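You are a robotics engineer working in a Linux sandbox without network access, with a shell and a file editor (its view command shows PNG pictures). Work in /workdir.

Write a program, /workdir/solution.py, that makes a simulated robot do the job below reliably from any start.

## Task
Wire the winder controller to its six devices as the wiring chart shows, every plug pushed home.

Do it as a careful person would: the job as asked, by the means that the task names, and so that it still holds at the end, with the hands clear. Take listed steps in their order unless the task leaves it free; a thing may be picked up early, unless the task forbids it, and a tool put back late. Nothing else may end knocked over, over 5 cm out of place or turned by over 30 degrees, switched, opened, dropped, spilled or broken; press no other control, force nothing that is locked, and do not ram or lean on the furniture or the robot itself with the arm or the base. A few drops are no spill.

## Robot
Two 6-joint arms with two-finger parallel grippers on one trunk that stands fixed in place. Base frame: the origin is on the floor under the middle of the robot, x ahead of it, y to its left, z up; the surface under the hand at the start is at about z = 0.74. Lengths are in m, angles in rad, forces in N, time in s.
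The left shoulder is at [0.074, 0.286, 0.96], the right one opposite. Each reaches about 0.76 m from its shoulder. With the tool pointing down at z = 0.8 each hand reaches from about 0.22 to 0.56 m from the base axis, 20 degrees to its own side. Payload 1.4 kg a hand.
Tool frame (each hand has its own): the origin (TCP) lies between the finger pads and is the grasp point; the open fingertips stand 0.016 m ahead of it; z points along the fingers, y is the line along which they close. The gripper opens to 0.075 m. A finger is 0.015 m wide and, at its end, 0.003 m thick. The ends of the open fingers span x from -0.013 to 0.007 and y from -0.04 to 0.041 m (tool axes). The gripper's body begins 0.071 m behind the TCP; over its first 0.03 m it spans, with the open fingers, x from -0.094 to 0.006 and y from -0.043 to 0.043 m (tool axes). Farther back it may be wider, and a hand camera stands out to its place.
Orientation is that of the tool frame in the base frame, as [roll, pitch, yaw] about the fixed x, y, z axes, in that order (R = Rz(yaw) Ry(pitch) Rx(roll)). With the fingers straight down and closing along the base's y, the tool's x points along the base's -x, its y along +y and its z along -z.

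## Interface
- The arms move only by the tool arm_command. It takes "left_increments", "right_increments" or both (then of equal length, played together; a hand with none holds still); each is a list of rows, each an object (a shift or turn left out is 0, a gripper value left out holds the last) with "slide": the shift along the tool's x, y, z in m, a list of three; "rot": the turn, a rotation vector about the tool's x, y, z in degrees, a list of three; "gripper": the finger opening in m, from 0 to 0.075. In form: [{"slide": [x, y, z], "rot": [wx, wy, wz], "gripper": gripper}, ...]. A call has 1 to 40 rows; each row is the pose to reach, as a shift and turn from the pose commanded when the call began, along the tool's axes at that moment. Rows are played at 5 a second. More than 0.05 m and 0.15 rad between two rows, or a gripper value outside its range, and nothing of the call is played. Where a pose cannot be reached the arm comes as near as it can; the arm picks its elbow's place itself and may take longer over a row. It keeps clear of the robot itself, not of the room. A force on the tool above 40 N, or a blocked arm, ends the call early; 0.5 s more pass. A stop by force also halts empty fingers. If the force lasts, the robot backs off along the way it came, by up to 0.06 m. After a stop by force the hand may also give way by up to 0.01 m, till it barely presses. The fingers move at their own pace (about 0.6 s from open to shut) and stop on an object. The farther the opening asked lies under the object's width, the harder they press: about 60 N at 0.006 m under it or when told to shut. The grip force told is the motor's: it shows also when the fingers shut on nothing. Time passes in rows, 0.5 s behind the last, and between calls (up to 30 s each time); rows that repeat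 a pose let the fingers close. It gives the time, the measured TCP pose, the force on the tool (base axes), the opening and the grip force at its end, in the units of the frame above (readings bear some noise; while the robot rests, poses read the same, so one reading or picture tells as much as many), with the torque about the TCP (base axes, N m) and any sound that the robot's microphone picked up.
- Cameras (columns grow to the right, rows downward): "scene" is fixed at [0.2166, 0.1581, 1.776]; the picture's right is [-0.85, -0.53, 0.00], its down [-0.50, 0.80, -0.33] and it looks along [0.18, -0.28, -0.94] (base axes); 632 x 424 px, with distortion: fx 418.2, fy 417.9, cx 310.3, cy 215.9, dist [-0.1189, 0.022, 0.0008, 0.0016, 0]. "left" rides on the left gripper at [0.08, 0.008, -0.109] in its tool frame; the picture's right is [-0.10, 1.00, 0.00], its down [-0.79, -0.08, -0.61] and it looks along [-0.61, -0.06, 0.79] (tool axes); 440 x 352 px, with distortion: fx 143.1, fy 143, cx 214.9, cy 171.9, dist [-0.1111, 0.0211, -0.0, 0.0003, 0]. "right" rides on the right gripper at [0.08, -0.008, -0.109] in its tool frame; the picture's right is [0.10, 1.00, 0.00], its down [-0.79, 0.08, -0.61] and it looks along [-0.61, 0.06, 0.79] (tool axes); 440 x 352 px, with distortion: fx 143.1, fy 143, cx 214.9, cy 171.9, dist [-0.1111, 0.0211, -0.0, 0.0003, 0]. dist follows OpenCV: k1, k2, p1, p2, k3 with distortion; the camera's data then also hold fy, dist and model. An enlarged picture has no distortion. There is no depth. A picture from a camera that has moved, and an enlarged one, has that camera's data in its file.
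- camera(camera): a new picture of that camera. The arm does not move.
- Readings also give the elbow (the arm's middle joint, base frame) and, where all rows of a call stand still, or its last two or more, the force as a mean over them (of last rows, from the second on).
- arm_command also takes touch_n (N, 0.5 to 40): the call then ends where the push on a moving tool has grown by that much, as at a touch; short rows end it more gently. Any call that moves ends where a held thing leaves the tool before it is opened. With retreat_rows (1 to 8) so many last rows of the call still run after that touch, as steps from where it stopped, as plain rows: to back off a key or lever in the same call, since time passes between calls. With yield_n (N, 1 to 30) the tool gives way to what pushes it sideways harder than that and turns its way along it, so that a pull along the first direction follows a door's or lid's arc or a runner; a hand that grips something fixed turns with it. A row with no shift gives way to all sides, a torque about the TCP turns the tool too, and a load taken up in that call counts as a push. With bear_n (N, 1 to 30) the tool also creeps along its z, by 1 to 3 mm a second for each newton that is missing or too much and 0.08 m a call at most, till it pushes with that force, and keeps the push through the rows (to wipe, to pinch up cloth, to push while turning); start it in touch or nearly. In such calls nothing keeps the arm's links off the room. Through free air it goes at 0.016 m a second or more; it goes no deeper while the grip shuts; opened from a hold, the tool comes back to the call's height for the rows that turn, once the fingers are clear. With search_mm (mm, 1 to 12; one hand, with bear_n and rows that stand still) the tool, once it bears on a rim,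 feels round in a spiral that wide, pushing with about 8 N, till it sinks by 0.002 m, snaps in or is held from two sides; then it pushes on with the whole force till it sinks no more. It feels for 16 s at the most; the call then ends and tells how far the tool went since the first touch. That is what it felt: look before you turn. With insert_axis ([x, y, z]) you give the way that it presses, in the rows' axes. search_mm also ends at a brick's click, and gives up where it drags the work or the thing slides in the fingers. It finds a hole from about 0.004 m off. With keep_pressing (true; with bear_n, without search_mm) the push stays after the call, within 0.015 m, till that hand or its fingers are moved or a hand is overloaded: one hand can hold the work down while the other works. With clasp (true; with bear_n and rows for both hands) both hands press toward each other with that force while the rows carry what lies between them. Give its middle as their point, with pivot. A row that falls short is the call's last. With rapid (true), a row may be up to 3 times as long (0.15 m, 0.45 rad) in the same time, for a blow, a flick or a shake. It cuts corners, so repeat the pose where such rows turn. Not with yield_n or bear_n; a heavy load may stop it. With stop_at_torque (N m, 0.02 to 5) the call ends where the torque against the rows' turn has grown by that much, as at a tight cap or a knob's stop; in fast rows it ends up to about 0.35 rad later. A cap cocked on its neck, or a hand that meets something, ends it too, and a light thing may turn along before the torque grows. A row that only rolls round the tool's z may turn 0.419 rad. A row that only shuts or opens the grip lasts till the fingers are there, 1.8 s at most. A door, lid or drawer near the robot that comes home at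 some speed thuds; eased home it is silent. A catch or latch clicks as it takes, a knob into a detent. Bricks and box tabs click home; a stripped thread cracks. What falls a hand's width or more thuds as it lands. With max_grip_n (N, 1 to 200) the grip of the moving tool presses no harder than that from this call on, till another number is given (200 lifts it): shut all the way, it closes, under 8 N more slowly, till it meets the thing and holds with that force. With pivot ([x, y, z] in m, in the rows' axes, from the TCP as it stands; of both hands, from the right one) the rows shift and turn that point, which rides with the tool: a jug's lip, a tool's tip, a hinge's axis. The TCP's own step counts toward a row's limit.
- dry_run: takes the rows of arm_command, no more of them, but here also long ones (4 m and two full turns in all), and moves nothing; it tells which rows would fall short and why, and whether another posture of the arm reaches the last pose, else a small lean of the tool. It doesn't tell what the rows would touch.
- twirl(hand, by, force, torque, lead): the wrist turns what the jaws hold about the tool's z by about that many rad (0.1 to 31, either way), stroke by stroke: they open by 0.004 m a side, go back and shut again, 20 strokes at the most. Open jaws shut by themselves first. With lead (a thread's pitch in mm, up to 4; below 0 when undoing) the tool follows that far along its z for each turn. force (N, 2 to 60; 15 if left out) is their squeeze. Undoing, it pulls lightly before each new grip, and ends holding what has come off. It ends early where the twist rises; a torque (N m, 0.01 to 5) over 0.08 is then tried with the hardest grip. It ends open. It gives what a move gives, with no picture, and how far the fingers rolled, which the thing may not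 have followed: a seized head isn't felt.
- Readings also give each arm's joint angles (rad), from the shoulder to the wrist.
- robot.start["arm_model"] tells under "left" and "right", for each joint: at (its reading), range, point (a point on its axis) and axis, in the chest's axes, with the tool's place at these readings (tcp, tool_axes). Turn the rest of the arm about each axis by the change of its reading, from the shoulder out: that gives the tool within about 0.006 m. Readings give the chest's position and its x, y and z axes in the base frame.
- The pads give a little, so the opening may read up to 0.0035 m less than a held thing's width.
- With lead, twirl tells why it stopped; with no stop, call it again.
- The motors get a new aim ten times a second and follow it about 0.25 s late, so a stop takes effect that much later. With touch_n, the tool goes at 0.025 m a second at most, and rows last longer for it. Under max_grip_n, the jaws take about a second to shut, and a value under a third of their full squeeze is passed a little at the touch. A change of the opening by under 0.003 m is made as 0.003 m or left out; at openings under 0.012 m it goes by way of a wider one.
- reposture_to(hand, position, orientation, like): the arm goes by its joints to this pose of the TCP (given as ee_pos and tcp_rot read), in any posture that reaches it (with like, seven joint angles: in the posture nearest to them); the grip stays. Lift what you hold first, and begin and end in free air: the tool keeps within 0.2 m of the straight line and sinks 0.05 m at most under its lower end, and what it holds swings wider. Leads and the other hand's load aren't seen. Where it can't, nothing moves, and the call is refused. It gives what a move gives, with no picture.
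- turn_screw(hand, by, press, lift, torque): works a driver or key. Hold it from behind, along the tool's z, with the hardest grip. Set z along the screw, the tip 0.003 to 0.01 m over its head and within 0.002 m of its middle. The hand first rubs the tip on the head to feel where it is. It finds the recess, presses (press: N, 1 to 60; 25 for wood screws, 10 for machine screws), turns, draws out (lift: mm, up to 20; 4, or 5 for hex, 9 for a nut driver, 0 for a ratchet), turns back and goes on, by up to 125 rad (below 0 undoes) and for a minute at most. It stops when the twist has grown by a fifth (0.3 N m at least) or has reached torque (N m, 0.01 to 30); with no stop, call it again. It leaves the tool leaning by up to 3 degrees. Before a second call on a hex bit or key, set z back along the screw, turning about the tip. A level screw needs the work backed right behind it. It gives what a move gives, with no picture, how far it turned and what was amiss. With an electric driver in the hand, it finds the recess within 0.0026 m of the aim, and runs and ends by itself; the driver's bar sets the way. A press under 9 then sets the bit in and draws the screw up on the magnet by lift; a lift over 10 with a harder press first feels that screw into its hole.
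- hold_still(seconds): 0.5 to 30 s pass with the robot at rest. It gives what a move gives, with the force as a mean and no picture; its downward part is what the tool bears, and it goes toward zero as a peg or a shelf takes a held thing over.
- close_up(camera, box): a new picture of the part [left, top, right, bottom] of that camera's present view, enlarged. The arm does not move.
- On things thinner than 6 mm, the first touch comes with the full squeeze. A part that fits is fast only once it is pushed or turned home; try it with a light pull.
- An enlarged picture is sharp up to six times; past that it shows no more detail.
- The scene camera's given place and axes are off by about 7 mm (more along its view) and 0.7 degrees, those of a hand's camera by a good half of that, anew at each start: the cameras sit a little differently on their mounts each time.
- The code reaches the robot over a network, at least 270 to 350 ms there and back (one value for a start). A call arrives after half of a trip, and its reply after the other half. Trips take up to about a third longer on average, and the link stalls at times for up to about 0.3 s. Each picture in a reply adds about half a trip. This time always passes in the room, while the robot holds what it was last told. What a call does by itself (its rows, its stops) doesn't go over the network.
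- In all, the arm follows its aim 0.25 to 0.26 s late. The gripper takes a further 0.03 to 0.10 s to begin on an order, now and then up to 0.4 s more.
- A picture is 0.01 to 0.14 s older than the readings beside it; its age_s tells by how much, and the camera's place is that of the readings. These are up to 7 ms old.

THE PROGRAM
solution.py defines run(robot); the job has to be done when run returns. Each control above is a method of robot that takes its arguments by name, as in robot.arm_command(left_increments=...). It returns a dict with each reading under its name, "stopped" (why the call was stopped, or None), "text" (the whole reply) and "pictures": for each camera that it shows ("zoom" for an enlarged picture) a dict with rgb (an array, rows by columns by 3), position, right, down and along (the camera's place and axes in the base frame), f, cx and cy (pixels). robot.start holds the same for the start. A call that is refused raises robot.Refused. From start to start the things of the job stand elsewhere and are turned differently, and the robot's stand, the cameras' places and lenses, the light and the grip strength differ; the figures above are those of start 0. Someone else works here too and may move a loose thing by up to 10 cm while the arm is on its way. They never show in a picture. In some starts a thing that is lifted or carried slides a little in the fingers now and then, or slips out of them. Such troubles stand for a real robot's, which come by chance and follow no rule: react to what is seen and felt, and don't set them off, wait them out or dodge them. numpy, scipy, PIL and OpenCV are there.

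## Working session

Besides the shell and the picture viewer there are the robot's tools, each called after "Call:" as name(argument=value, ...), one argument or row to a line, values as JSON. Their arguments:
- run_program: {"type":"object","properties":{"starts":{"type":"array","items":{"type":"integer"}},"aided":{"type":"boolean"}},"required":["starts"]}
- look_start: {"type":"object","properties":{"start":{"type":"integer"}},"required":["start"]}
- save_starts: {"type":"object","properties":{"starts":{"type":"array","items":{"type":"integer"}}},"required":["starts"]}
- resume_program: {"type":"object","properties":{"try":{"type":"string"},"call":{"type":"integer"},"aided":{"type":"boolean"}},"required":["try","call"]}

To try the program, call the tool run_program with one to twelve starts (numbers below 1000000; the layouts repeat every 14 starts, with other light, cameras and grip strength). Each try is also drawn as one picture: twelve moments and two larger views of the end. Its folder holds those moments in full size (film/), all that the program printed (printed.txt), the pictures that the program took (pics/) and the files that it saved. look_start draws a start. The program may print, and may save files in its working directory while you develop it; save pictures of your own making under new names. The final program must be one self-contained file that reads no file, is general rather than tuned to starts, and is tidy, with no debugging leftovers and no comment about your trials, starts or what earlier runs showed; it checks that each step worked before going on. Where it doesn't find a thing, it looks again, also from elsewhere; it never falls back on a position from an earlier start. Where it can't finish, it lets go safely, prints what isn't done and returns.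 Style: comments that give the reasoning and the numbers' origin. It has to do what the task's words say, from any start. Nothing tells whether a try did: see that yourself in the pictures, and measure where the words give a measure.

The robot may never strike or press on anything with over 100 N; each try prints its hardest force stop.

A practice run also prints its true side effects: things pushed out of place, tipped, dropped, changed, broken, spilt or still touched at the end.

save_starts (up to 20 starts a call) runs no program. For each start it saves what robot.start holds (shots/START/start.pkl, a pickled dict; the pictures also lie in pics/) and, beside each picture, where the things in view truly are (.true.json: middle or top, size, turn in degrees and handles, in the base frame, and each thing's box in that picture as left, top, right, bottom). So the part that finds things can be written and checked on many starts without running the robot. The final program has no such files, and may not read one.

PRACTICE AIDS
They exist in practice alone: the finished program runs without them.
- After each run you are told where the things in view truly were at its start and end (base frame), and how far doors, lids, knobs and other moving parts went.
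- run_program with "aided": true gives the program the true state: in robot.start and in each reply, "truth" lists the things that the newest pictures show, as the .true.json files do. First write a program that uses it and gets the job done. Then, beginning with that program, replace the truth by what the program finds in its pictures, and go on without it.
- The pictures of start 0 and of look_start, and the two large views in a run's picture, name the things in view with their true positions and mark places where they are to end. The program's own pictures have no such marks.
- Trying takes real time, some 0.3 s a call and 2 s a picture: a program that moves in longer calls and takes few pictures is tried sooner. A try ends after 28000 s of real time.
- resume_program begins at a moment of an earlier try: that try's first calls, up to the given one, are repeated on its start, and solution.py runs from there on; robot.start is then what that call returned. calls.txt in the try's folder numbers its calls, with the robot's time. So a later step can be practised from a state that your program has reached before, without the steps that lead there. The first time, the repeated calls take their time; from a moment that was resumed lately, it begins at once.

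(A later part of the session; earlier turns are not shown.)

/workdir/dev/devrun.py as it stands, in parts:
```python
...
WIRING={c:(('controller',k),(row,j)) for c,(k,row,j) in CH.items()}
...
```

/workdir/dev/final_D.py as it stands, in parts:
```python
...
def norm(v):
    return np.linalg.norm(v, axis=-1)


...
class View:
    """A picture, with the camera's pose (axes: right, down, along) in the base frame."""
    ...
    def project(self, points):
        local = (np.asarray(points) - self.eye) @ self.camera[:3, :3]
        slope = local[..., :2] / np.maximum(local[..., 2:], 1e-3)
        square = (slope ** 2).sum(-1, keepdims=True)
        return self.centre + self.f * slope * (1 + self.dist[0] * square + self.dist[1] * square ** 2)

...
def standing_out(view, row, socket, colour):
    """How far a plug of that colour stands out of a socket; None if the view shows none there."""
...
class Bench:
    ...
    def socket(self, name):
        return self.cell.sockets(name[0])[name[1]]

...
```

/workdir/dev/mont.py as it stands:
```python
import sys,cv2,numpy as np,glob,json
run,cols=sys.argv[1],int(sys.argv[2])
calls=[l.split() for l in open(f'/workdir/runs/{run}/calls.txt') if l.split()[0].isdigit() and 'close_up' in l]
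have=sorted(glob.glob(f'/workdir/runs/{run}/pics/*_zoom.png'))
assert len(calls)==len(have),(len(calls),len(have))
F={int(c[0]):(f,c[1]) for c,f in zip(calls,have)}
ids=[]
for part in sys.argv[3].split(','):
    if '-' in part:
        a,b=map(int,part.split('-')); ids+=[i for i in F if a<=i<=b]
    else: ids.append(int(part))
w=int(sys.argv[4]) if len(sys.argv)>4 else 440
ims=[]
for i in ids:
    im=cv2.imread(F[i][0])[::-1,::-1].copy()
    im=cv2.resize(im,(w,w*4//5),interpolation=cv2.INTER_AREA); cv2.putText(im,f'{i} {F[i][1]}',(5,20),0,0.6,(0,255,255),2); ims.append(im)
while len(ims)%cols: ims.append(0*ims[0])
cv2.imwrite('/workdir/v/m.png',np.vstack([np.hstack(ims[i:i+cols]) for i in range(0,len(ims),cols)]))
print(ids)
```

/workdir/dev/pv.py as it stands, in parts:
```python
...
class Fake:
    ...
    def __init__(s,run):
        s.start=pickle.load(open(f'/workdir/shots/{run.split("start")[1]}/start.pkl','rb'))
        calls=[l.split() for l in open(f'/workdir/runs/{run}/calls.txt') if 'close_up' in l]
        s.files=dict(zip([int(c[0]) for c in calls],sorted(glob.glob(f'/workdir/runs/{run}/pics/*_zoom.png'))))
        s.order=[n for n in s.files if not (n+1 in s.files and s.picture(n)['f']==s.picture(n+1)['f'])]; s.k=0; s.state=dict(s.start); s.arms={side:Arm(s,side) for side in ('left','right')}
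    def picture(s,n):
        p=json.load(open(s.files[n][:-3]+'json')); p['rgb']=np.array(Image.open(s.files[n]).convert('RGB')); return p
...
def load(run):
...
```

```bash
cd /workdir && grep -h "^inspect" runs/*/printed.txt | wc -l; python - <<'E'
import glob,re,ast,collections,numpy as np
D=collections.defaultdict(list)
for f in sorted(glob.glob('/workdir/runs/*/printed.txt')):
    for l in open(f):
        if l.startswith('inspect {'):
            try: d=ast.literal_eval(l[8:])
            except Exception as e: continue
            for k,v in d.items():
                if v: D[k].append((v[0],f.split('/')[3],v))
for k in sorted(D):
    a=np.array([x[0] for x in D[k]])
    print(k,len(a),'med %.1f'%np.median(a),np.round(np.percentile(a,[0,5,25,75,95,100]),1), [(x[1],x[2]) for x in D[k] if abs(x[0]-np.median(a))>1.0])
E
grep -l "stands out" runs/*/printed.txt; sed -n 1,40p src/40_plugs.py; sed -n 225,275p src/40_plugs.py; cat src/30_rings.py | sed -n 1,200p
```

```text
0
runs/045_start123/printed.txt
runs/045_start131/printed.txt
# ---- Plugs in pictures -------------------------------------------------------------------
BENCH_GREEN = np.float32([0.56, 1, 0.74])          # red, green and blue, in a light that shows the white lead white
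# Hue and half its range, in degrees.
HUES = {"red": (358, 13), "orange": (23, 11), "yellow": (49, 14), "blue": (213, 20), "purple": (272, 33)}
COLOURS = [*HUES, "white"]
# The plug's radius along its axis, the cord included, for telling what it hides.
PROFILE = np.array([(-0.05, CORD_RADIUS + 0.001), (TAIL, CONE_RADII[0]), (BARREL_REAR - 1e-5, CONE_RADII[1]),
                    (BARREL_REAR, BARREL_RADIUS), (BARREL_FRONT, BARREL_RADIUS), (BARREL_FRONT + 1e-5, NUT_RADIUS),
                    (NUT_FRONT, NUT_RADIUS), (NUT_FRONT + 1e-5, PIN_RADIUS), (PIN_TIP, PIN_RADIUS)])
IN_HAND_SPREAD = np.array([0.004, 0.0007, 0.002, 0.1, 0.03])     # flat pads leave a plug free in their plane only


def colour_masks(rgb):
    """Which pixels have each lead's colour, and which the grey of metal. The bench tells the colour cast and brightness."""
    rgb = cv2.GaussianBlur(rgb, (0, 0), 0.8) / 255
    green = rgb[rgb[..., 1] > 1.15 * rgb[..., ::2].max(2) + 0.02]
    bench = np.median(green, 0) if len(green) > 0.05 * rgb[..., 0].size else 0.5 * BENCH_GREEN
    hue, saturation, value = cv2.split(cv2.cvtColor(rgb * BENCH_GREEN * bench[1] / bench, cv2.COLOR_RGB2HSV))
    masks = {name: (np.abs((hue - middle + 180) % 360 - 180) < half) & (saturation > 0.3) & (value > 0.15)
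             for name, (middle, half) in HUES.items()}
    masks["grey"] = (saturation < 0.3) & (value > 0.5 * bench[1])
    masks["white"] = (saturation < 0.22) & (value > 1.2 * bench[1])
    return masks


def hull_mask(view, solids, margin=0):
    """The pixels covered by convex solids, each given by its corners."""
    mask = np.zeros(view.rgb.shape[:2], np.uint8)
    for corners in solids:
        if (carry(inverse(view.camera), corners)[:, 2] > 0.02).all():
            cv2.fillConvexPoly(mask, cv2.convexHull(np.round(view.project(corners)).astype(np.int32)), 1)
    return cv2.dilate(mask, np.ones((2 * margin + 1,) * 2)) > 0


def finger_mask(view, margin=2):
    sections = carry(view.tool, finger_sections(view.width))
    return hull_mask(view, np.concatenate([sections[:, 1:], sections[:, :-1]], 2).reshape(-1, 8, 3), margin)


def pick_pixels(view, mask, pixels, outside=False):


def fit_lying(view, plug):
    # It may rest on a cord or a base plate, and the arm's calibration is good to about 2 mm.
    lying = frame(np.r_[plug[:2, 3], LYING_Z], level(heading_of(plug[:3, 0])))
    return fit_plug(view, plug, lying, np.array([0.02, 0.02, 0.002, 0.04, 0.5]))


def plug_solids(plug, margin=0.0005):
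    """Corners of convex solids that cover a plug: pin, nut and barrel, cone and the start of the cord."""
    parts = ((NUT_FRONT, PIN_TIP, PIN_RADIUS), (BARREL_REAR, NUT_FRONT, NUT_RADIUS), (-0.04, BARREL_REAR, CONE_RADII[1]))
    return [carry(plug, surface([rear, front], radius + margin, CIRCLE[::3])) for rear, front, radius in parts]


def fit_socket(view, row, socket, *plugs):
    """A socket's frame shifted within its face onto the ring as seen past the plugs, and the correlation (up to 1)."""
    hidden = masks_of(view)["fingers"] | hull_mask(view, [part for plug in plugs for part in plug_solids(plug)], 1)
    step, half, play = 0.0002, 100, 30             # a patch 40 mm across that may be shifted by 6 mm
    z, y = np.mgrid[-half - play:half + play + 1, -half - play:half + play + 1] * step
    radius = np.hypot(y, z)
    # The light parts: round the hole and outside the controller's dark ring, or the device's white ring.
    light = ((radius > 0.0056) & (radius < 0.0096) | (radius > RING_RADIUS[row]) if row == "controller"
             else (radius > 0.0094) & (radius < RING_RADIUS[row]))
    pattern = cv2.GaussianBlur(light.astype(np.float32), (0, 0), 2)
    y, z, radius = (grid[play:-play, play:-play] for grid in (y, z, radius))
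    pixels = view.project(carry(socket, np.stack([0 * y, y, z], -1)))
    shown = (~pick_pixels(view, hidden, pixels, outside=True) & (radius < half * step)).astype(np.float32)
    if shown.mean() < 0.05:
        return socket, 0.0
    patch = np.log(sample(view.rgb @ np.float32([0.2, 0.2, 0.6]), pixels) + 25).astype(np.float32)
    scores = np.nan_to_num(cv2.matchTemplate(pattern, patch, cv2.TM_CCOEFF_NORMED, mask=shown), posinf=0)
    best = np.unravel_index(scores.argmax(), scores.shape)
    return socket @ pose(np.eye(3), [0, (play - best[1]) * step, (play - best[0]) * step]), float(scores.max())


def standing_out(view, row, socket, colour):
    """How far a plug of that colour stands out of a socket; None if the view shows none there."""
    for _ in range(2):
        socket = fit_socket(view, row, socket, seat(socket), seat(socket) @ back_by(0.008))[0]
    plugs = seat(socket) @ back_by(np.arange(-0.003, 0.0131, 0.001))
    likeness = plug_likeness(view, colour, plugs)
    if likeness.max() < 0.25:
        return None
    # The hole keeps the plug on the socket's axis, so only its depth is free.
    plug = fit_plug(view, plugs[likeness > 0.97 * likeness.max()].mean(0), seat(socket),
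                    np.array([0.01, 0.0004, 0.0004, 0.02, 0.02]))[0]
    return -carry(inverse(seat(socket)), plug[:3, 3])[0]


# ---- Sockets -----------------------------------------------------------------------------
CIRCLE = np.linspace(0, 2 * math.pi, 48, endpoint=False)


def ellipse_points(ellipse, scale):
    """Points round an OpenCV ellipse; scale may be an array, which adds a first axis."""
    middle, (a, b), angle = ellipse
    spokes = np.column_stack([a / 2 * np.cos(CIRCLE), b / 2 * np.sin(CIRCLE)]) @ turn(UP, rad(angle))[:2, :2].T
    return middle + np.multiply.outer(scale, spokes)


def ellipse_misfit(ellipse, points):
    middle, (a, b), angle = ellipse
    local = (points - middle) @ turn(UP, rad(angle))[:2, :2]
    return np.abs(np.hypot(local[:, 0] * 2 / a, local[:, 1] * 2 / b) - 1)


def ring_kind(grey, ellipse):
    """+1 for a controller's ring, -1 for a device's, else 0.

    The controller's is dark from 0.70 of its radius outward, on a light panel and round a dark hole.
    A device's is light from 0.52 of its radius outward, on a darker face and round a dark middle.
    """
    hole, middle, inner, band, outer, rim, round_about = sample(
        grey, ellipse_points(ellipse, np.array([0.3, 0.43, 0.58, 0.76, 0.85, 1.09, 1.17])))
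    if (np.mean(round_about > 1.4 * outer + 5) > 0.9 and np.mean(inner > 1.2 * outer + 5) > 0.85
            and np.median(hole) < 0.8 * np.median(inner)):
        return 1
    if (np.mean(band > 1.1 * rim + 5) > 0.8 and np.mean(band > 1.2 * middle + 5) > 0.9
            and np.median(inner) > 0.75 * np.median(band) and np.median(band) > 60):
        return -1
    return 0


def circle_pose(rays):
    """Middle and the two possible normals of the unit circle on whose cone the rays lie."""
    mean = unit(rays.mean(0))
    across = unit(np.cross(mean, ACROSS))
    axes = np.array([across, np.cross(mean, across), mean])
    local = rays @ axes.T
    size = local[:, 0].std()
    x, y = local[:, 0] / local[:, 2] / size, local[:, 1] / local[:, 2] / size
    a, b, c, d, e, f = np.linalg.svd(np.column_stack([x * x, x * y, y * y, x, y, np.ones_like(x)]))[2][-1]
    cone = np.array([[a, b / 2, d / 2 * size], [b / 2, c, e / 2 * size], [d / 2 * size, e / 2 * size, f * size ** 2]])
    (low, mid, high), vectors = np.linalg.eigh(cone * np.sign(a))
    if not low < 0 < mid:
        return []
    along, wide = vectors[:, 0] * np.sign(vectors[2, 0]), vectors[:, 2]
    g, h = math.sqrt((high - mid) / (high - low)), math.sqrt((mid - low) / (high - low))
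    return [((s * g * low * wide + h * high * along) @ axes / math.sqrt(-high * low), (s * g * wide + h * along) @ axes)
            for s in (1, -1)]


def find_rings(view):
    """Whole socket rings in a picture: (row, middle, inward normal), the last two in the camera's axes."""
    # The blue channel parts the white rings from the yellow device too.
    grey = cv2.GaussianBlur(view.rgb @ np.float32([0.2, 0.2, 0.6]), (0, 0), 0.7)
    found = []
    for threshold in range(25, 215, 12):
        for contour in cv2.findContours((grey > threshold).astype(np.uint8), cv2.RETR_LIST, cv2.CHAIN_APPROX_NONE)[0]:
            if 28 < len(contour) < 1000:
                ellipse = cv2.fitEllipse(contour)
                short, long = sorted(ellipse[1])
                if short > max(9, 0.35 * long) and \
                        ellipse_misfit(ellipse, contour[:, 0]).max() * short / 2 < 1 + 0.02 * short:
                    found.append((ring_kind(grey, ellipse), ellipse))
    rings, taken = [], []
    for kind, ellipse in found:
        if not kind or any(kind == other and math.dist(ellipse[0], place) < min(ellipse[1]) / 2 for other, place in taken):
            continue
        taken.append((kind, ellipse[0]))
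        for _ in range(2):
            spokes = ellipse_points(ellipse, np.linspace(0.84, 1.16, 33))
            slope = kind * np.gradient(sample(grey, spokes), axis=0)
            weight = np.maximum(slope - 0.5 * slope.max(0), 0)[..., None] + 1e-9
            edge = (spokes * weight).sum(0) / weight.sum(0)
            keep = np.ones(len(edge), bool)
            for _ in range(3):
                ellipse = cv2.fitEllipse(edge[keep].astype(np.float32))
                misfit = ellipse_misfit(ellipse, edge)
                keep = misfit < max(3 * np.median(misfit), 0.005)
        poses = circle_pose(view.rays(edge[keep]))
        if not poses or not view.inside(edge, 2).all():
            continue
        # Sockets are level, which settles the normal; where it points tells the row.
        middle, normal = min(poses, key=lambda item: abs(view.camera[2, :3] @ item[1]))
        inward = view.camera[:3, :3] @ normal
        row = "controller" if inward[0] > 0.8 else "left" if inward[1] > 0.8 else "right" if inward[1] < -0.8 else None
        # The inside of either kind of ring may look like the other kind. Before the fit, a hand may be off by 9 degrees.
        if row and (kind > 0) == (row == "controller") and abs(inward[2]) < 0.25:
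            middle = middle * RING_RADIUS[row]
            if abs(carry(view.camera, middle)[2] - SOCKET_Z) < 0.01 + rad(9) * norm(middle):
                rings.append((row, middle, normal))
    return rings
```

```bash
cd /workdir && ls runs | tail -40 | tr '\n' ' '; ls shots | tr '\n' ' '; cat $(ls runs/050_start146/pics/*_zoom.json | tail -1); cat runs/045_start123/printed.txt runs/045_start131/printed.txt | grep -B2 -A2 "stands out"; cat src/60_bench.py
```

```text
037_start103 037_start111 038_start100 038_start103 038_start104 038_start111 039_start109 039_start110 040_start102 040_start117 040_start125 040_start99 042_start116 042_start122 042_start135 042_start139 044_start113 044_start114 044_start115 044_start118 044_start120 044_start126 045_start123 045_start124 045_start131 045_start133 047_start114 047_start12 047_start133 047_start3 048_start140 048_start141 048_start142 048_start147 050_start143 050_start144 050_start145 050_start146 050_start155 052_start144 0 1 10 102 11 114 116 117 118 12 122 123 125 13 133 135 139 140 141 142 143 144 145 146 147 155 2 3 4 5 6 7 8 9 99 {"position": [0.3278, 0.1131, 1.0221], "right": [-0.9991, 0.0404, -0.0102], "down": [0.0164, 0.607, 0.7945], "along": [0.0383, 0.7937, -0.6071], "f": 323.0, "cx": 211.3, "cy": 352.6, "age_s": 0.029}Connection of the white lead by the right hand
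Connection of the white lead by the right hand
The plug in controller socket 4 stands out by 3.8 mm
Connection of the orange lead by the right hand
Connection of the orange lead by the right hand
--
Relaying of the yellow lead by the right hand
Connection of the white lead by the right hand
The plug in right socket 1 stands out by 2.3 mm
Connection of the white lead by the right hand
Connection of the yellow lead by the left hand
# ---- Looking round and getting about -------------------------------------------------------
# The controller stands ahead of the robot and the devices to both sides: the inward heading of each row.
ROW_HEADING = {"controller": 0.0, "left": rad(90), "right": rad(-90)}
BENCH_MIDDLE = np.array([0.39, -0.08, SOCKET_Z])   # the middle of the hands' reach, as the survey's first aim
BENCH_DEPTH = 0.31                                 # from the controller's face to the light trim of the bench's near edge


class Bench:
    """What is known of the bench, and the moves that keep clear of it."""

    def __init__(self, robot):
        self.robot = robot
        self.left, self.right = self.arms = [Arm(robot, side) for side in ("left", "right")]
        self.scene = View(robot.start["pictures"]["scene"])
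        self.cell = Cell(self.arms)
        self.lying = {colour: [] for colour in COLOURS}    # frames of the loose plugs that have been seen
        self.cords = {}                                    # colour -> points along that lead
        self.crossings = np.zeros((0, 3))                  # where a cord runs over a loose plug
        self.laid = []                                     # the leads that were laid down, the uppermost last
        self.top_views = []                                # since anything was last moved, each with its hidden pixels
        self.seated = {}                                   # a socket's name (row, place in the row) -> colour
        self.unsure = {}                                   # of those, the ones to be looked at -> how far out is too far

    def socket(self, name):
        return self.cell.sockets(name[0])[name[1]]

    def seats(self, colour):
        return [seat(self.socket(name))[:3, 3] for name in self.seated if self.seated[name] == colour]

    def fixed(self, berth=True):
        plugs = [(seat(self.socket(name)), *PLUG_BOX) for name in self.seated]
        return Boxes([*[BERTH] * berth, *furniture(self.cell), *plugs])

    def before_controller(self, back, side):
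        """Places on the bench, by their distance from the controller's face and to the left of its middle."""
        return carry(self.cell.row_frame("controller"), np.stack(np.broadcast_arrays(-back, side, LYING_Z - SOCKET_Z), -1))

    def back_and_side(self, points):
        """The other way round: those two distances of given places."""
        return (carry(inverse(self.cell.row_frame("controller")), points)[..., :2] * [-1, 1]).T

    def travel(self, arm, goal, opening=None, held=None, tether=None, step=0.045):
        """Sends the hand to a pose by the shortest of some ways that keeps clear.

        held: a plug's frame in the tool's; tether: a point, and how far from it the hand may get.
        """
        if goal is not arm.rest:
            self.park(self.arms[arm is self.left])
        points = hand_points(arm, max(arm.width, opening or 0))
        if held is not None:
            points = np.concatenate([points, carry(held, PLUG_POINTS)])
        # Loose plugs and the cords' arches count as a layer over the bench.
        obstacles = Boxes([*self.fixed().boxes, (np.eye(4), (-1, -2, 0), (2, 2, BENCH_Z + 0.03))])
        start = arm.end
        ends = obstacles.clearance(np.array([start, goal]), points)
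        best = math.inf, None
        for rise, by_joints, detour in itertools.product((0, 0.03, 0.07, 0.12, 0.2), (False, True), (0, 0.05, 0.12)):
            height = min(start[2, 3], goal[2, 3]) + rise
            first, last = (shifted(end, UP * max(0.0, height - end[2, 3])) for end in (start, goal))
            middle = between(first, last, 0.5)
            middle = shifted(middle, detour * unit(flat(BENCH_MIDDLE - 0.05 * AHEAD - middle[:3, 3])))
            vias = [via for via in (first, *([middle] if detour else []), last)
                    if min(sum(gap(via, end)) for end in (start, goal)) > 0.001] + [goal]
            length = sum(gap(a, b)[0] for a, b in zip([start, *vias], vias)) + 0.02 * by_joints
            if length < best[0]:
                path = arm.path(vias, step, by_joints)
                cost = length + self.way_cost(arm, path, obstacles, points, ends, tether)
                best = min(best, (cost, path), key=lambda item: item[0])
        if best[0] > 50:
            raise Trouble(f"no clear way for the {arm.side} hand")
        arm.add(best[1], opening)

    @staticmethod
    def way_cost(arm, path, obstacles, points, ends, tether):
        """In m of detour. Near its ends a way need have no more room than they have."""
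        start = arm.end
        path = np.concatenate([[arm.solve(start)], path])
        steps = np.abs(np.diff(path, axis=0)).max()
        tools = arm.reached(np.linspace(path[:-1], path[1:], 3)[1:].swapaxes(0, 1).reshape(-1, 6))
        if steps > 0.5 or arm.room(tools).min() < min(0.01, arm.room(start) - 0.01):
            return 100.0
        if tether:
            drawn = norm(tools[:, :3, 3] - tether[0])
            if drawn.max() > max(tether[1], drawn[0] + 0.003, drawn[-1] + 0.003):
                return 100.0
        away = norm(tools[:, None, :3, 3] - [start[:3, 3], tools[-1, :3, 3]])
        wanted = np.minimum(0.03, (ends + 0.3 * away).min(1) - 0.002)
        lack = np.maximum(wanted - obstacles.clearance(tools, points), 0).max()
        return 100.0 if lack > 0.018 else 20 * lack + max(0.0, steps - 0.2)

    def park(self, arm):
        if not arm.parked:
            self.travel(arm, arm.rest)
            arm.arrive()
            arm.parked = True

    def view_from(self, arm, tool, point, zoom):
        """A picture of a point from a viewpoint, with the fingers open; None where the hand cannot get there."""
        if tool is None or self.fixed(berth=False).clearance(tool, hand_points(arm, FULL_OPEN)) < 0:
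            return None
        try:
            self.travel(arm, tool, FULL_OPEN)
            return arm.look(point, zoom)
        except Trouble as trouble:                 # other viewpoints remain
            print("Trouble:", trouble)
            return None

    def view_of(self, arm, point, heading, slant, distance, zoom):
        return self.view_from(arm, arm.viewpoint(point, heading, slant, distance), point, zoom)

    def find_row(self, arm, row, slant, distance, zoom):
        """Looks till a picture shows the row whole: again at the rings it saw, else along the bench for some."""
        heading = ROW_HEADING[row]
        inward, along = level(heading), level(heading + rad(90))
        first = (self.cell.row_frame(row)[:3, 3] if row in self.cell.rows
                 else BENCH_MIDDLE + inward * (0.14 if row == "controller" else 0.34))
        aims = [first + a * inward + b * along for a, b in ((0, 0), (0, 0.1), (0, -0.1), (0.1, 0), (-0.1, 0))]
        for attempt in range(8):
            aim = aims.pop(0) if aims else first
            view = self.view_of(arm, aim, heading + rad(12 * (attempt // 2 % 3) * (-1) ** attempt),
                                rad(slant), distance, zoom * 0.95 ** attempt)
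            if view is not None:
                if row in self.cell.add(view):
                    return view
                rings = [carry(view.camera, ring[1]) for ring in view.rings if ring[0] == row]
                if rings:                          # their middle lies toward the missing ones, as seen from the aim
                    aims.insert(0, np.r_[(1.5 * np.mean(rings, 0) - 0.5 * aim)[:2], SOCKET_Z])
        raise Trouble(f"the {row} sockets were not found")

    def survey(self):
        """Each hand looks at all three rows; the sockets and both arms' errors are fitted to what they saw."""
        # Row, swing off its heading and slant (degrees), distance, zoom. A swung look need not show the row whole.
        looks = {self.right: [("controller", 0, 62, 0.36, 1.9), ("controller", 20, 52, 0.3, 2), ("right", 0, 52, 0.3, 2),
                              ("right", 30, 48, 0.28, 2), ("left", 0, 60, 0.4, 2.4)],
                 self.left: [("right", 0, 62, 0.45, 3), ("controller", -20, 62, 0.34, 1.9), ("left", 0, 46, 0.3, 2),
                             ("left", -35, 50, 0.3, 2)]}
        for arm in looks:
            tips = []
            for row, swing, slant, distance, zoom in looks[arm]:
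                if swing == 0:
                    self.find_row(arm, row, slant, distance, zoom)
                elif view := self.view_of(arm, self.cell.row_frame(row)[:3, 3], ROW_HEADING[row] + rad(swing),
                                          rad(slant), distance, zoom):
                    self.cell.add(view)
                if len(tips) < 3:
                    tips.append(arm.look(carry(arm.tool, finger_apexes(0).mean(0)), 4))
            rays = find_apexes(tips)
            if rays is not None:
                self.cell.apexes[arm] = finger_apexes(tips[0].width), rays
        misfit = self.cell.fit()
        if misfit > 1.5:                           # pictures that agree leave under 0.5
            self.cell = Cell(self.arms)
            raise Trouble("the pictures of the sockets do not agree")
        for view in self.cell.views:
            self.note_plugs(view)
        print(f"survey: misfit {misfit:.2f}", {row: np.round(numbers, 3).tolist() for row, numbers in self.cell.rows.items()})  # dbg

    def scene_view(self, place):
        """The scene camera's picture of the chart, and a better place for that."""
        for extent in (CHART_RANGE, CHART_EXTENT):
            outline = self.scene.project(place + extent)
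            box = np.clip([outline.min(0), outline.max(0)], 0, self.scene.rgb.shape[1::-1]).ravel().tolist()
            view = View(self.robot.close_up(camera="scene", box=box)["pictures"]["zoom"])
            place = chart_middle(view, place)
        return view, place

    def chart_views(self):
        """Pictures of the chart, each with a place near it: the scene camera's and a hand's by turns.
        Each camera looks wide at first, and then at where the bars were seen."""
        for arm in self.arms:
            self.park(arm)
        view, place = self.scene_view(carry(self.cell.row_frame("controller"), CHART_MIDDLE))
        yield view, place
        # At rest, the arm next to the scene camera may hide the chart from it; so that arm moves out first.
        arms = sorted(self.arms, key=lambda arm: norm(arm.rest[:3, 3] - self.scene.eye))
        for arm, (slant, zoom) in itertools.product(arms, ((55, 1.7), (45, 2.1), (60, 2.1))):
            # The lower rows are the nearer and take more of the picture, so it is centred a row lower.
            if view := self.view_of(arm, place - 0.03 * UP, 0.0, rad(slant), 0.38, zoom):
                place = chart_middle(view, place)
                yield view, place
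                view, place = self.scene_view(place)
                yield view, place

    def read_chart(self):
        """The wiring that the chart shows: colour -> the names of its two sockets."""
        devices = [(row, k) for row in ("left", "right") for k in range(ROW_COUNT[row])]
        labels, readings = {name: [] for name in devices}, []

        def note_labels(views):
            for view, name in itertools.product(filter(None, views), devices):
                if norm(view.eye - self.socket(name)[:3, 3]) < 0.4 and (text := device_label(view, self.socket(name))):
                    labels[name].append(text)

        note_labels(self.cell.views)
        for count, (view, place) in enumerate(self.chart_views()):
            DEBUG(view, "chart")  # dbg
            readings += chart_readings(view, place)
            if count == 2:                         # the labels may be to blame, so they get a closer look too
                note_labels([self.view_of(arm, carry(self.cell.row_frame(arm.side), LABEL_MIDDLE), 0.0, rad(20), 0.28, 2.5)
                             for arm in self.arms])
            if match := match_chart(readings, labels):
                wiring, self.cell.chart = match
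                print("chart at", np.round(carry(inverse(self.cell.row_frame("controller")), self.cell.chart[:3, 3]), 3), round(math.degrees(heading_of(self.cell.chart[:3, 0]))))  # dbg
                return wiring
        raise Trouble("the wiring chart could not be read")

    def hidden(self, view):
        """The pixels of the controller, chart and devices, and of the fingers."""
        return hull_mask(view, Boxes(furniture(self.cell)).solids(), 2) | masks_of(view)["fingers"]

    def note_plugs(self, view):
        """Brings the list of loose plugs up to date with what a view shows."""
        hidden = hull_mask(view, self.fixed(berth=False).solids(), 1)

        def in_sight(plug):
            pixels = view.project(carry(plug, [[TAIL, 0, 0], [0, 0, 0], [NUT_FRONT, 0, 0]]))
            covered = pick_pixels(view, hidden | masks_of(view)["fingers"], pixels, outside=True)
            return not covered.any() and norm(plug[:3, 3] - view.eye) < 0.45

        view.plugs, view.sightings = {}, {}
        for colour in COLOURS:
            count, known = 2 - len(self.seats(colour)), self.lying[colour]
            view.sightings[colour] = find_plugs(view, colour, hidden) if count else []
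            # A plug that is partly hidden by a cord is believed only where one was seen before.
            found = [fit_lying(view, plug)[0] for score, plug in view.sightings[colour]
                     if score > 0.7 or any(alike(plug, old) for old in known)]
            unseen = [old for old in known if not in_sight(old) and all(gap(old, plug)[0] > 0.03 for plug in found)]
            view.plugs[colour], self.lying[colour] = found, (found + unseen)[:count]

    def look_down(self, aim, heading=0.0, slant=rad(12)):
        """Notes the plugs round a place on the bench, with the hand that is out if that can get near enough."""
        for arm, nearer in itertools.product(sorted(self.arms, key=lambda arm: arm.parked), (0.0, 0.07, 0.14)):
            tool = arm.viewpoint(aim + nearer * unit(flat(arm.chain.point[0] - aim)), heading, slant, 0.36, 30)
            # The picture's far part is the wider, so it is centred beyond the aim.
            if view := self.view_from(arm, tool, aim + 0.02 * level(heading), 2.1 + 3 * nearer):
                self.note_plugs(view)
                self.top_views.append((view, self.hidden(view)))
                return

    def note_cords(self):
        plugs = [*itertools.chain(*self.lying.values()), *(seat(self.socket(name)) for name in self.seated)]
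        for colour in COLOURS:
            points, eyes = [np.zeros((0, 3))], [np.zeros((0, 3))]
            for view, hidden in self.top_views:
                # Nuts and pins glint as white as the white cord.
                metal = colour == "white" and hull_mask(view, [part for plug in plugs
                                                               for part in plug_solids(plug, 0.002)[:2]])
                seen = cord_points(view, colour, hidden | metal)
                back, side = self.back_and_side(seen)
                points.append(seen[(-0.07 < back) & (back < BENCH_DEPTH) & (np.abs(side) < 0.42)])
                eyes.append(0 * points[-1] + view.eye)
            self.cords[colour] = raise_arches(np.concatenate(points), np.concatenate(eyes), self.seats(colour))
        # A cord that runs over a plug is as much in the way as an arch.
        self.crossings = np.reshape([plug[:3, 3] + 0.012 * UP for view, hidden in self.top_views for colour in COLOURS
                                     for plug in view.plugs[colour] if crossed(view, colour, plug, hidden)], (-1, 3))

    def look_round(self):
        """Two views from above bring the loose plugs and all cords up to date."""
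        hand, self.top_views = min(self.arms, key=lambda arm: arm.parked).end[:3, 3], []
        for aim in sorted(self.before_controller(0.17, np.array([0.17, -0.17])), key=lambda aim: norm(aim - hand)):
            self.look_down(aim)
        self.note_cords()
        [DEBUG(view, "top", lying=self.lying, cords=self.cords, crossings=self.crossings) for view, hidden in self.top_views]  # dbg

    def search(self, colour, bold):
        """Looks along the near edge, farther out and from aside, till a lead's loose plugs and most cord are seen.
        If no plug is seen plainly, a bold search makes do with the likeliest of the partly hidden ones."""
        for back, side, heading, slant in ((0.24, 0.15, 90, 20), (0.24, -0.15, -90, 20), (0.0, 0.3, 0, 22),
                                           (0.0, -0.3, 0, 22), (0.25, 0.0, 0, 5), (0.1, 0.0, 40, 30), (0.1, 0.0, -40, 30)):
            seen = len(np.unique(np.round(flat(self.cords[colour]) / 0.02), axis=0)) * 0.02
            if len(self.lying[colour]) + len(self.seats(colour)) < 2 or seen < 0.7 * LEAD_SPAN:
                self.look_down(self.before_controller(back, side), rad(heading), rad(slant))
                self.note_cords()
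                DEBUG(self.top_views[-1][0], "top", lying=self.lying, cords=self.cords, crossings=self.crossings)  # dbg
        sightings = [sighting for view, _ in self.top_views for sighting in view.sightings[colour]]
        if bold and sightings and not self.lying[colour]:
            self.lying[colour] = [max(sightings, key=lambda sighting: sighting[0])[1]]
```

```bash
cd /workdir && cat > dev/t101.py <<'E'
from pv import *
import sys
out=[]
for run in sys.argv[2:]:
    try:
        J,view=load(run)
    except Exception as e:
        print(run,'load failed',repr(e)); continue
    ns=[int(l.split()[0]) for l in open(f'/workdir/runs/{run}/calls.txt') if 'close_up' in l][-4:]
    col={n:c for c,names in WIRING.items() for n in names}
    for n in ns:
        v=view(n,'left')
        row,k=min([('controller',0),('controller',3),('left',0),('right',0)],key=lambda t: norm(v.project(J.socket((t[0],t[1]+1))[:3,3])-[220,176])+1e4*((J.socket((t[0],t[1]+1))[:3,3]-v.eye)@v.camera[:3,2]<0))
        middle=J.socket((row,k+1))
        arm=min(J.arms,key=lambda arm: norm(arm.chain.point[0]-middle[:3,3]))
        v=view(n,arm.side)
        os_=[None if (o:=standing_out(v,row,J.socket((row,k+i)),col[row,k+i])) is None else round(float(1000*o),1) for i in range(3)]
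        print(run,n,row,k,arm.side,os_,flush=True)
        out.append((run,n,row,k,v.rgb,v.camera,View(Fake(run).picture(n)).__dict__.keys().__repr__(),[J.socket((row,k+i)) for i in range(3)],v.tool,os_))
pickle.dump(out,open(f'/workdir/dev/insp{sys.argv[1]}.pkl','wb'))
E
cd dev; (python t101.py 0 040_start102 040_start117 040_start125 040_start99 042_start116 042_start122 042_start135 042_start139 044_start114 > /tmp/a.txt 2>&1 &) ; python t101.py 1 044_start118 045_start123 048_start140 048_start142 048_start147 050_start143 050_start144 050_start145 050_start146 050_start155 > /tmp/b.txt 2>&1; sleep 5; cat /tmp/a.txt /tmp/b.txt | grep -v survey | sort -k3,4
```

```text
040_start102 309 controller 0 right [-0.1, -0.2, -0.5]
040_start117 248 controller 0 left [-0.9, -0.6, -1.1]
040_start125 424 controller 0 right [0.0, -0.1, -1.0]
040_start99 555 controller 0 right [-0.4, -1.0, -1.0]
042_start116 204 controller 0 right [0.1, -0.5, -1.0]
042_start122 274 controller 0 right [-0.6, -1.3, -1.4]
042_start135 271 controller 0 right [-1.1, -1.0, -0.7]
042_start139 356 controller 0 right [-0.1, 0.4, -0.9]
044_start114 472 controller 0 right [-1.0, -1.2, -1.1]
044_start118 323 controller 0 right [-0.4, -0.1, -0.7]
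045_start123 380 controller 0 right [-1.1, -1.0, -0.5]
048_start140 281 controller 0 right [0.1, -0.6, -0.7]
048_start142 315 controller 0 right [-0.7, -0.0, -0.9]
048_start147 349 controller 0 right [-2.0, -1.2, -1.2]
050_start143 337 controller 0 left [-1.2, -1.3, -1.6]
050_start144 285 controller 0 right [0.1, 0.3, -1.3]
050_start145 231 controller 0 left [-1.2, -1.4, -1.3]
050_start146 210 controller 0 right [-0.3, -0.4, -0.8]
050_start155 227 controller 0 right [-1.5, -1.6, -1.8]
040_start102 307 controller 3 right [-0.6, None, None]
040_start102 311 controller 3 right [-0.3, 0.6, None]
040_start117 245 controller 3 right [-0.7, -0.3, -1.0]
040_start125 426 controller 3 right [-0.3, 0.4, -0.6]
040_start99 553 controller 3 right [-0.8, -0.9, -0.7]
042_start116 206 controller 3 right [-0.8, -0.9, -0.9]
042_start122 276 controller 3 right [-1.0, -1.1, -1.0]
042_start135 273 controller 3 right [-0.6, -0.9, -0.9]
042_start139 358 controller 3 right [0.2, 0.6, -0.5]
044_start114 474 controller 3 right [-0.5, -0.5, -0.8]
044_start118 325 controller 3 right [-0.0, -0.5, -0.6]
045_start123 382 controller 3 right [0.4, 0.8, -1.2]
048_start140 283 controller 3 right [-0.0, -0.6, -0.4]
048_start142 317 controller 3 right [1.3, -0.9, -0.8]
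048_start147 351 controller 3 right [-0.6, 0.8, -0.4]
050_start143 340 controller 3 right [-0.8, -0.8, -1.2]
050_start144 287 controller 3 right [-0.8, -0.9, -1.0]
050_start145 234 controller 3 right [-0.4, -0.5, -0.9]
050_start146 212 controller 3 right [-0.4, -0.7, -1.0]
050_start155 229 controller 3 right [-0.9, -1.0, -1.3]
040_start117 250 left 0 left [0.1, -0.4, -0.1]
040_start125 431 left 0 left [0.8, -0.3, 0.5]
040_start99 558 left 0 left [0.2, 0.5, 0.3]
042_start116 201 left 0 left [-0.4, -0.7, -0.8]
042_start122 281 left 0 left [0.1, -0.1, 0.3]
042_start135 278 left 0 left [0.2, -0.1, 0.2]
042_start139 363 left 0 left [0.5, -0.0, 0.4]
044_start114 479 left 0 left [-0.2, -0.4, -0.2]
044_start118 330 left 0 left [0.0, -0.4, -0.0]
045_start123 387 left 0 left [0.0, -0.1, 0.0]
048_start140 288 left 0 left [0.8, -0.3, 0.3]
048_start142 322 left 0 left [0.1, -0.3, 0.0]
048_start147 356 left 0 left [0.3, 0.1, 0.5]
050_start143 345 left 0 left [0.4, -0.2, 0.3]
050_start144 292 left 0 left [0.2, -0.3, 0.5]
050_start145 239 left 0 left [0.1, -0.0, 0.1]
050_start146 217 left 0 left [0.0, -0.2, 0.3]
050_start155 234 left 0 left [0.0, -0.2, 0.9]
040_start102 305 right 0 right [0.6, 0.3, None]
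040_start117 253 right 0 right [0.4, -0.0, -0.1]
040_start125 428 right 0 right [-0.0, -0.1, -0.4]
040_start99 561 right 0 right [0.7, 0.2, 0.3]
042_start116 208 right 0 right [0.0, -0.4, -0.3]
042_start122 278 right 0 right [0.3, -0.1, 0.1]
042_start135 275 right 0 right [0.3, 0.2, 0.1]
042_start139 360 right 0 right [-0.2, -0.6, -0.2]
044_start114 476 right 0 right [-0.2, -0.0, -0.1]
044_start118 327 right 0 right [0.2, -0.2, -0.2]
045_start123 384 right 0 right [0.0, 0.7, 0.2]
048_start140 285 right 0 right [0.3, -0.1, 0.0]
048_start142 319 right 0 right [-0.3, -0.1, -0.1]
048_start147 353 right 0 right [0.2, 0.2, 0.3]
050_start143 342 right 0 right [0.2, 0.6, 0.2]
050_start144 289 right 0 right [0.1, -0.1, -0.1]
050_start145 236 right 0 right [0.4, -0.3, -0.3]
050_start146 214 right 0 right [0.4, -0.2, -0.4]
050_start155 231 right 0 right [0.4, -0.1, 0.1]
```

```bash
cd /workdir && python dev/mont.py 050_start143 6 225-333 316; awk '$1>=225 && $1<=333 {printf "%s %s %s | ", $1,$2,substr($4,1,3)} NR%10==0 && $1>225{print ""}' runs/050_start143/calls.txt; grep -v "arm_command\|close_up" runs/050_start143/calls.txt | head; grep -h -A0 "drive" runs/03[789]_*/printed.txt | head -5
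```

```text
[230, 236, 244, 253, 255, 257, 258, 264, 272, 279, 284, 293, 295, 298, 304, 308, 310, 312, 320, 324, 326, 329, 333]
225 645.9 arm | 226 647.1 arm | 227 654.0 arm | 228 656.6 arm | 229 658.4 arm | 230 658.7 clo | 
231 660.7 arm | 232 661.9 arm | 233 669.1 arm | 234 671.7 arm | 235 673.3 arm | 236 673.6 clo | 237 675.6 arm | 238 676.8 arm | 239 678.0 arm | 240 685.3 arm | 
241 687.9 arm | 242 690.5 arm | 243 692.2 arm | 244 692.5 clo | 245 694.5 arm | 246 695.7 arm | 247 697.0 arm | 248 704.0 arm | 249 706.6 arm | 250 708.0 arm | 
251 711.7 arm | 252 715.9 arm | 253 716.2 clo | 254 719.2 arm | 255 719.5 clo | 256 724.2 arm | 257 724.5 clo | 258 725.0 clo | 259 727.3 arm | 260 729.3 arm | 
261 733.6 arm | 262 737.5 arm | 263 743.9 arm | 264 744.2 clo | 265 746.2 arm | 266 747.4 arm | 267 748.6 arm | 268 755.5 arm | 269 758.1 arm | 270 760.8 arm | 
271 762.4 arm | 272 762.7 clo | 273 764.7 arm | 274 765.9 arm | 275 767.2 arm | 276 774.0 arm | 277 776.6 arm | 278 778.4 arm | 279 778.7 clo | 280 780.7 arm | 
281 787.4 arm | 282 790.0 arm | 283 791.6 arm | 284 791.9 clo | 285 793.9 arm | 286 795.1 arm | 287 796.3 arm | 288 803.0 arm | 289 805.6 arm | 290 807.0 arm | 
291 811.9 arm | 292 814.5 arm | 293 814.8 clo | 294 817.6 arm | 295 818.0 clo | 296 821.2 arm | 297 824.2 arm | 298 824.5 clo | 299 826.5 arm | 300 828.8 arm | 
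301 833.0 arm | 302 836.5 arm | 303 843.3 arm | 304 843.6 clo | 305 845.6 arm | 306 852.4 arm | 307 857.5 arm | 308 857.8 clo | 309 860.5 arm | 310 860.8 clo | 
311 865.9 arm | 312 866.2 clo | 313 868.5 arm | 314 870.8 arm | 315 873.6 arm | 316 875.0 arm | 317 881.4 arm | 318 885.1 arm | 319 891.9 arm | 320 892.2 clo | 
321 894.0 arm | 322 900.7 arm | 323 905.7 arm | 324 906.0 clo | 325 908.8 arm | 326 909.1 clo | 327 911.4 arm | 328 915.2 arm | 329 915.5 clo | 330 917.6 arm | 
331 920.3 arm | 332 923.8 arm | 333 924.1 clo | 
```

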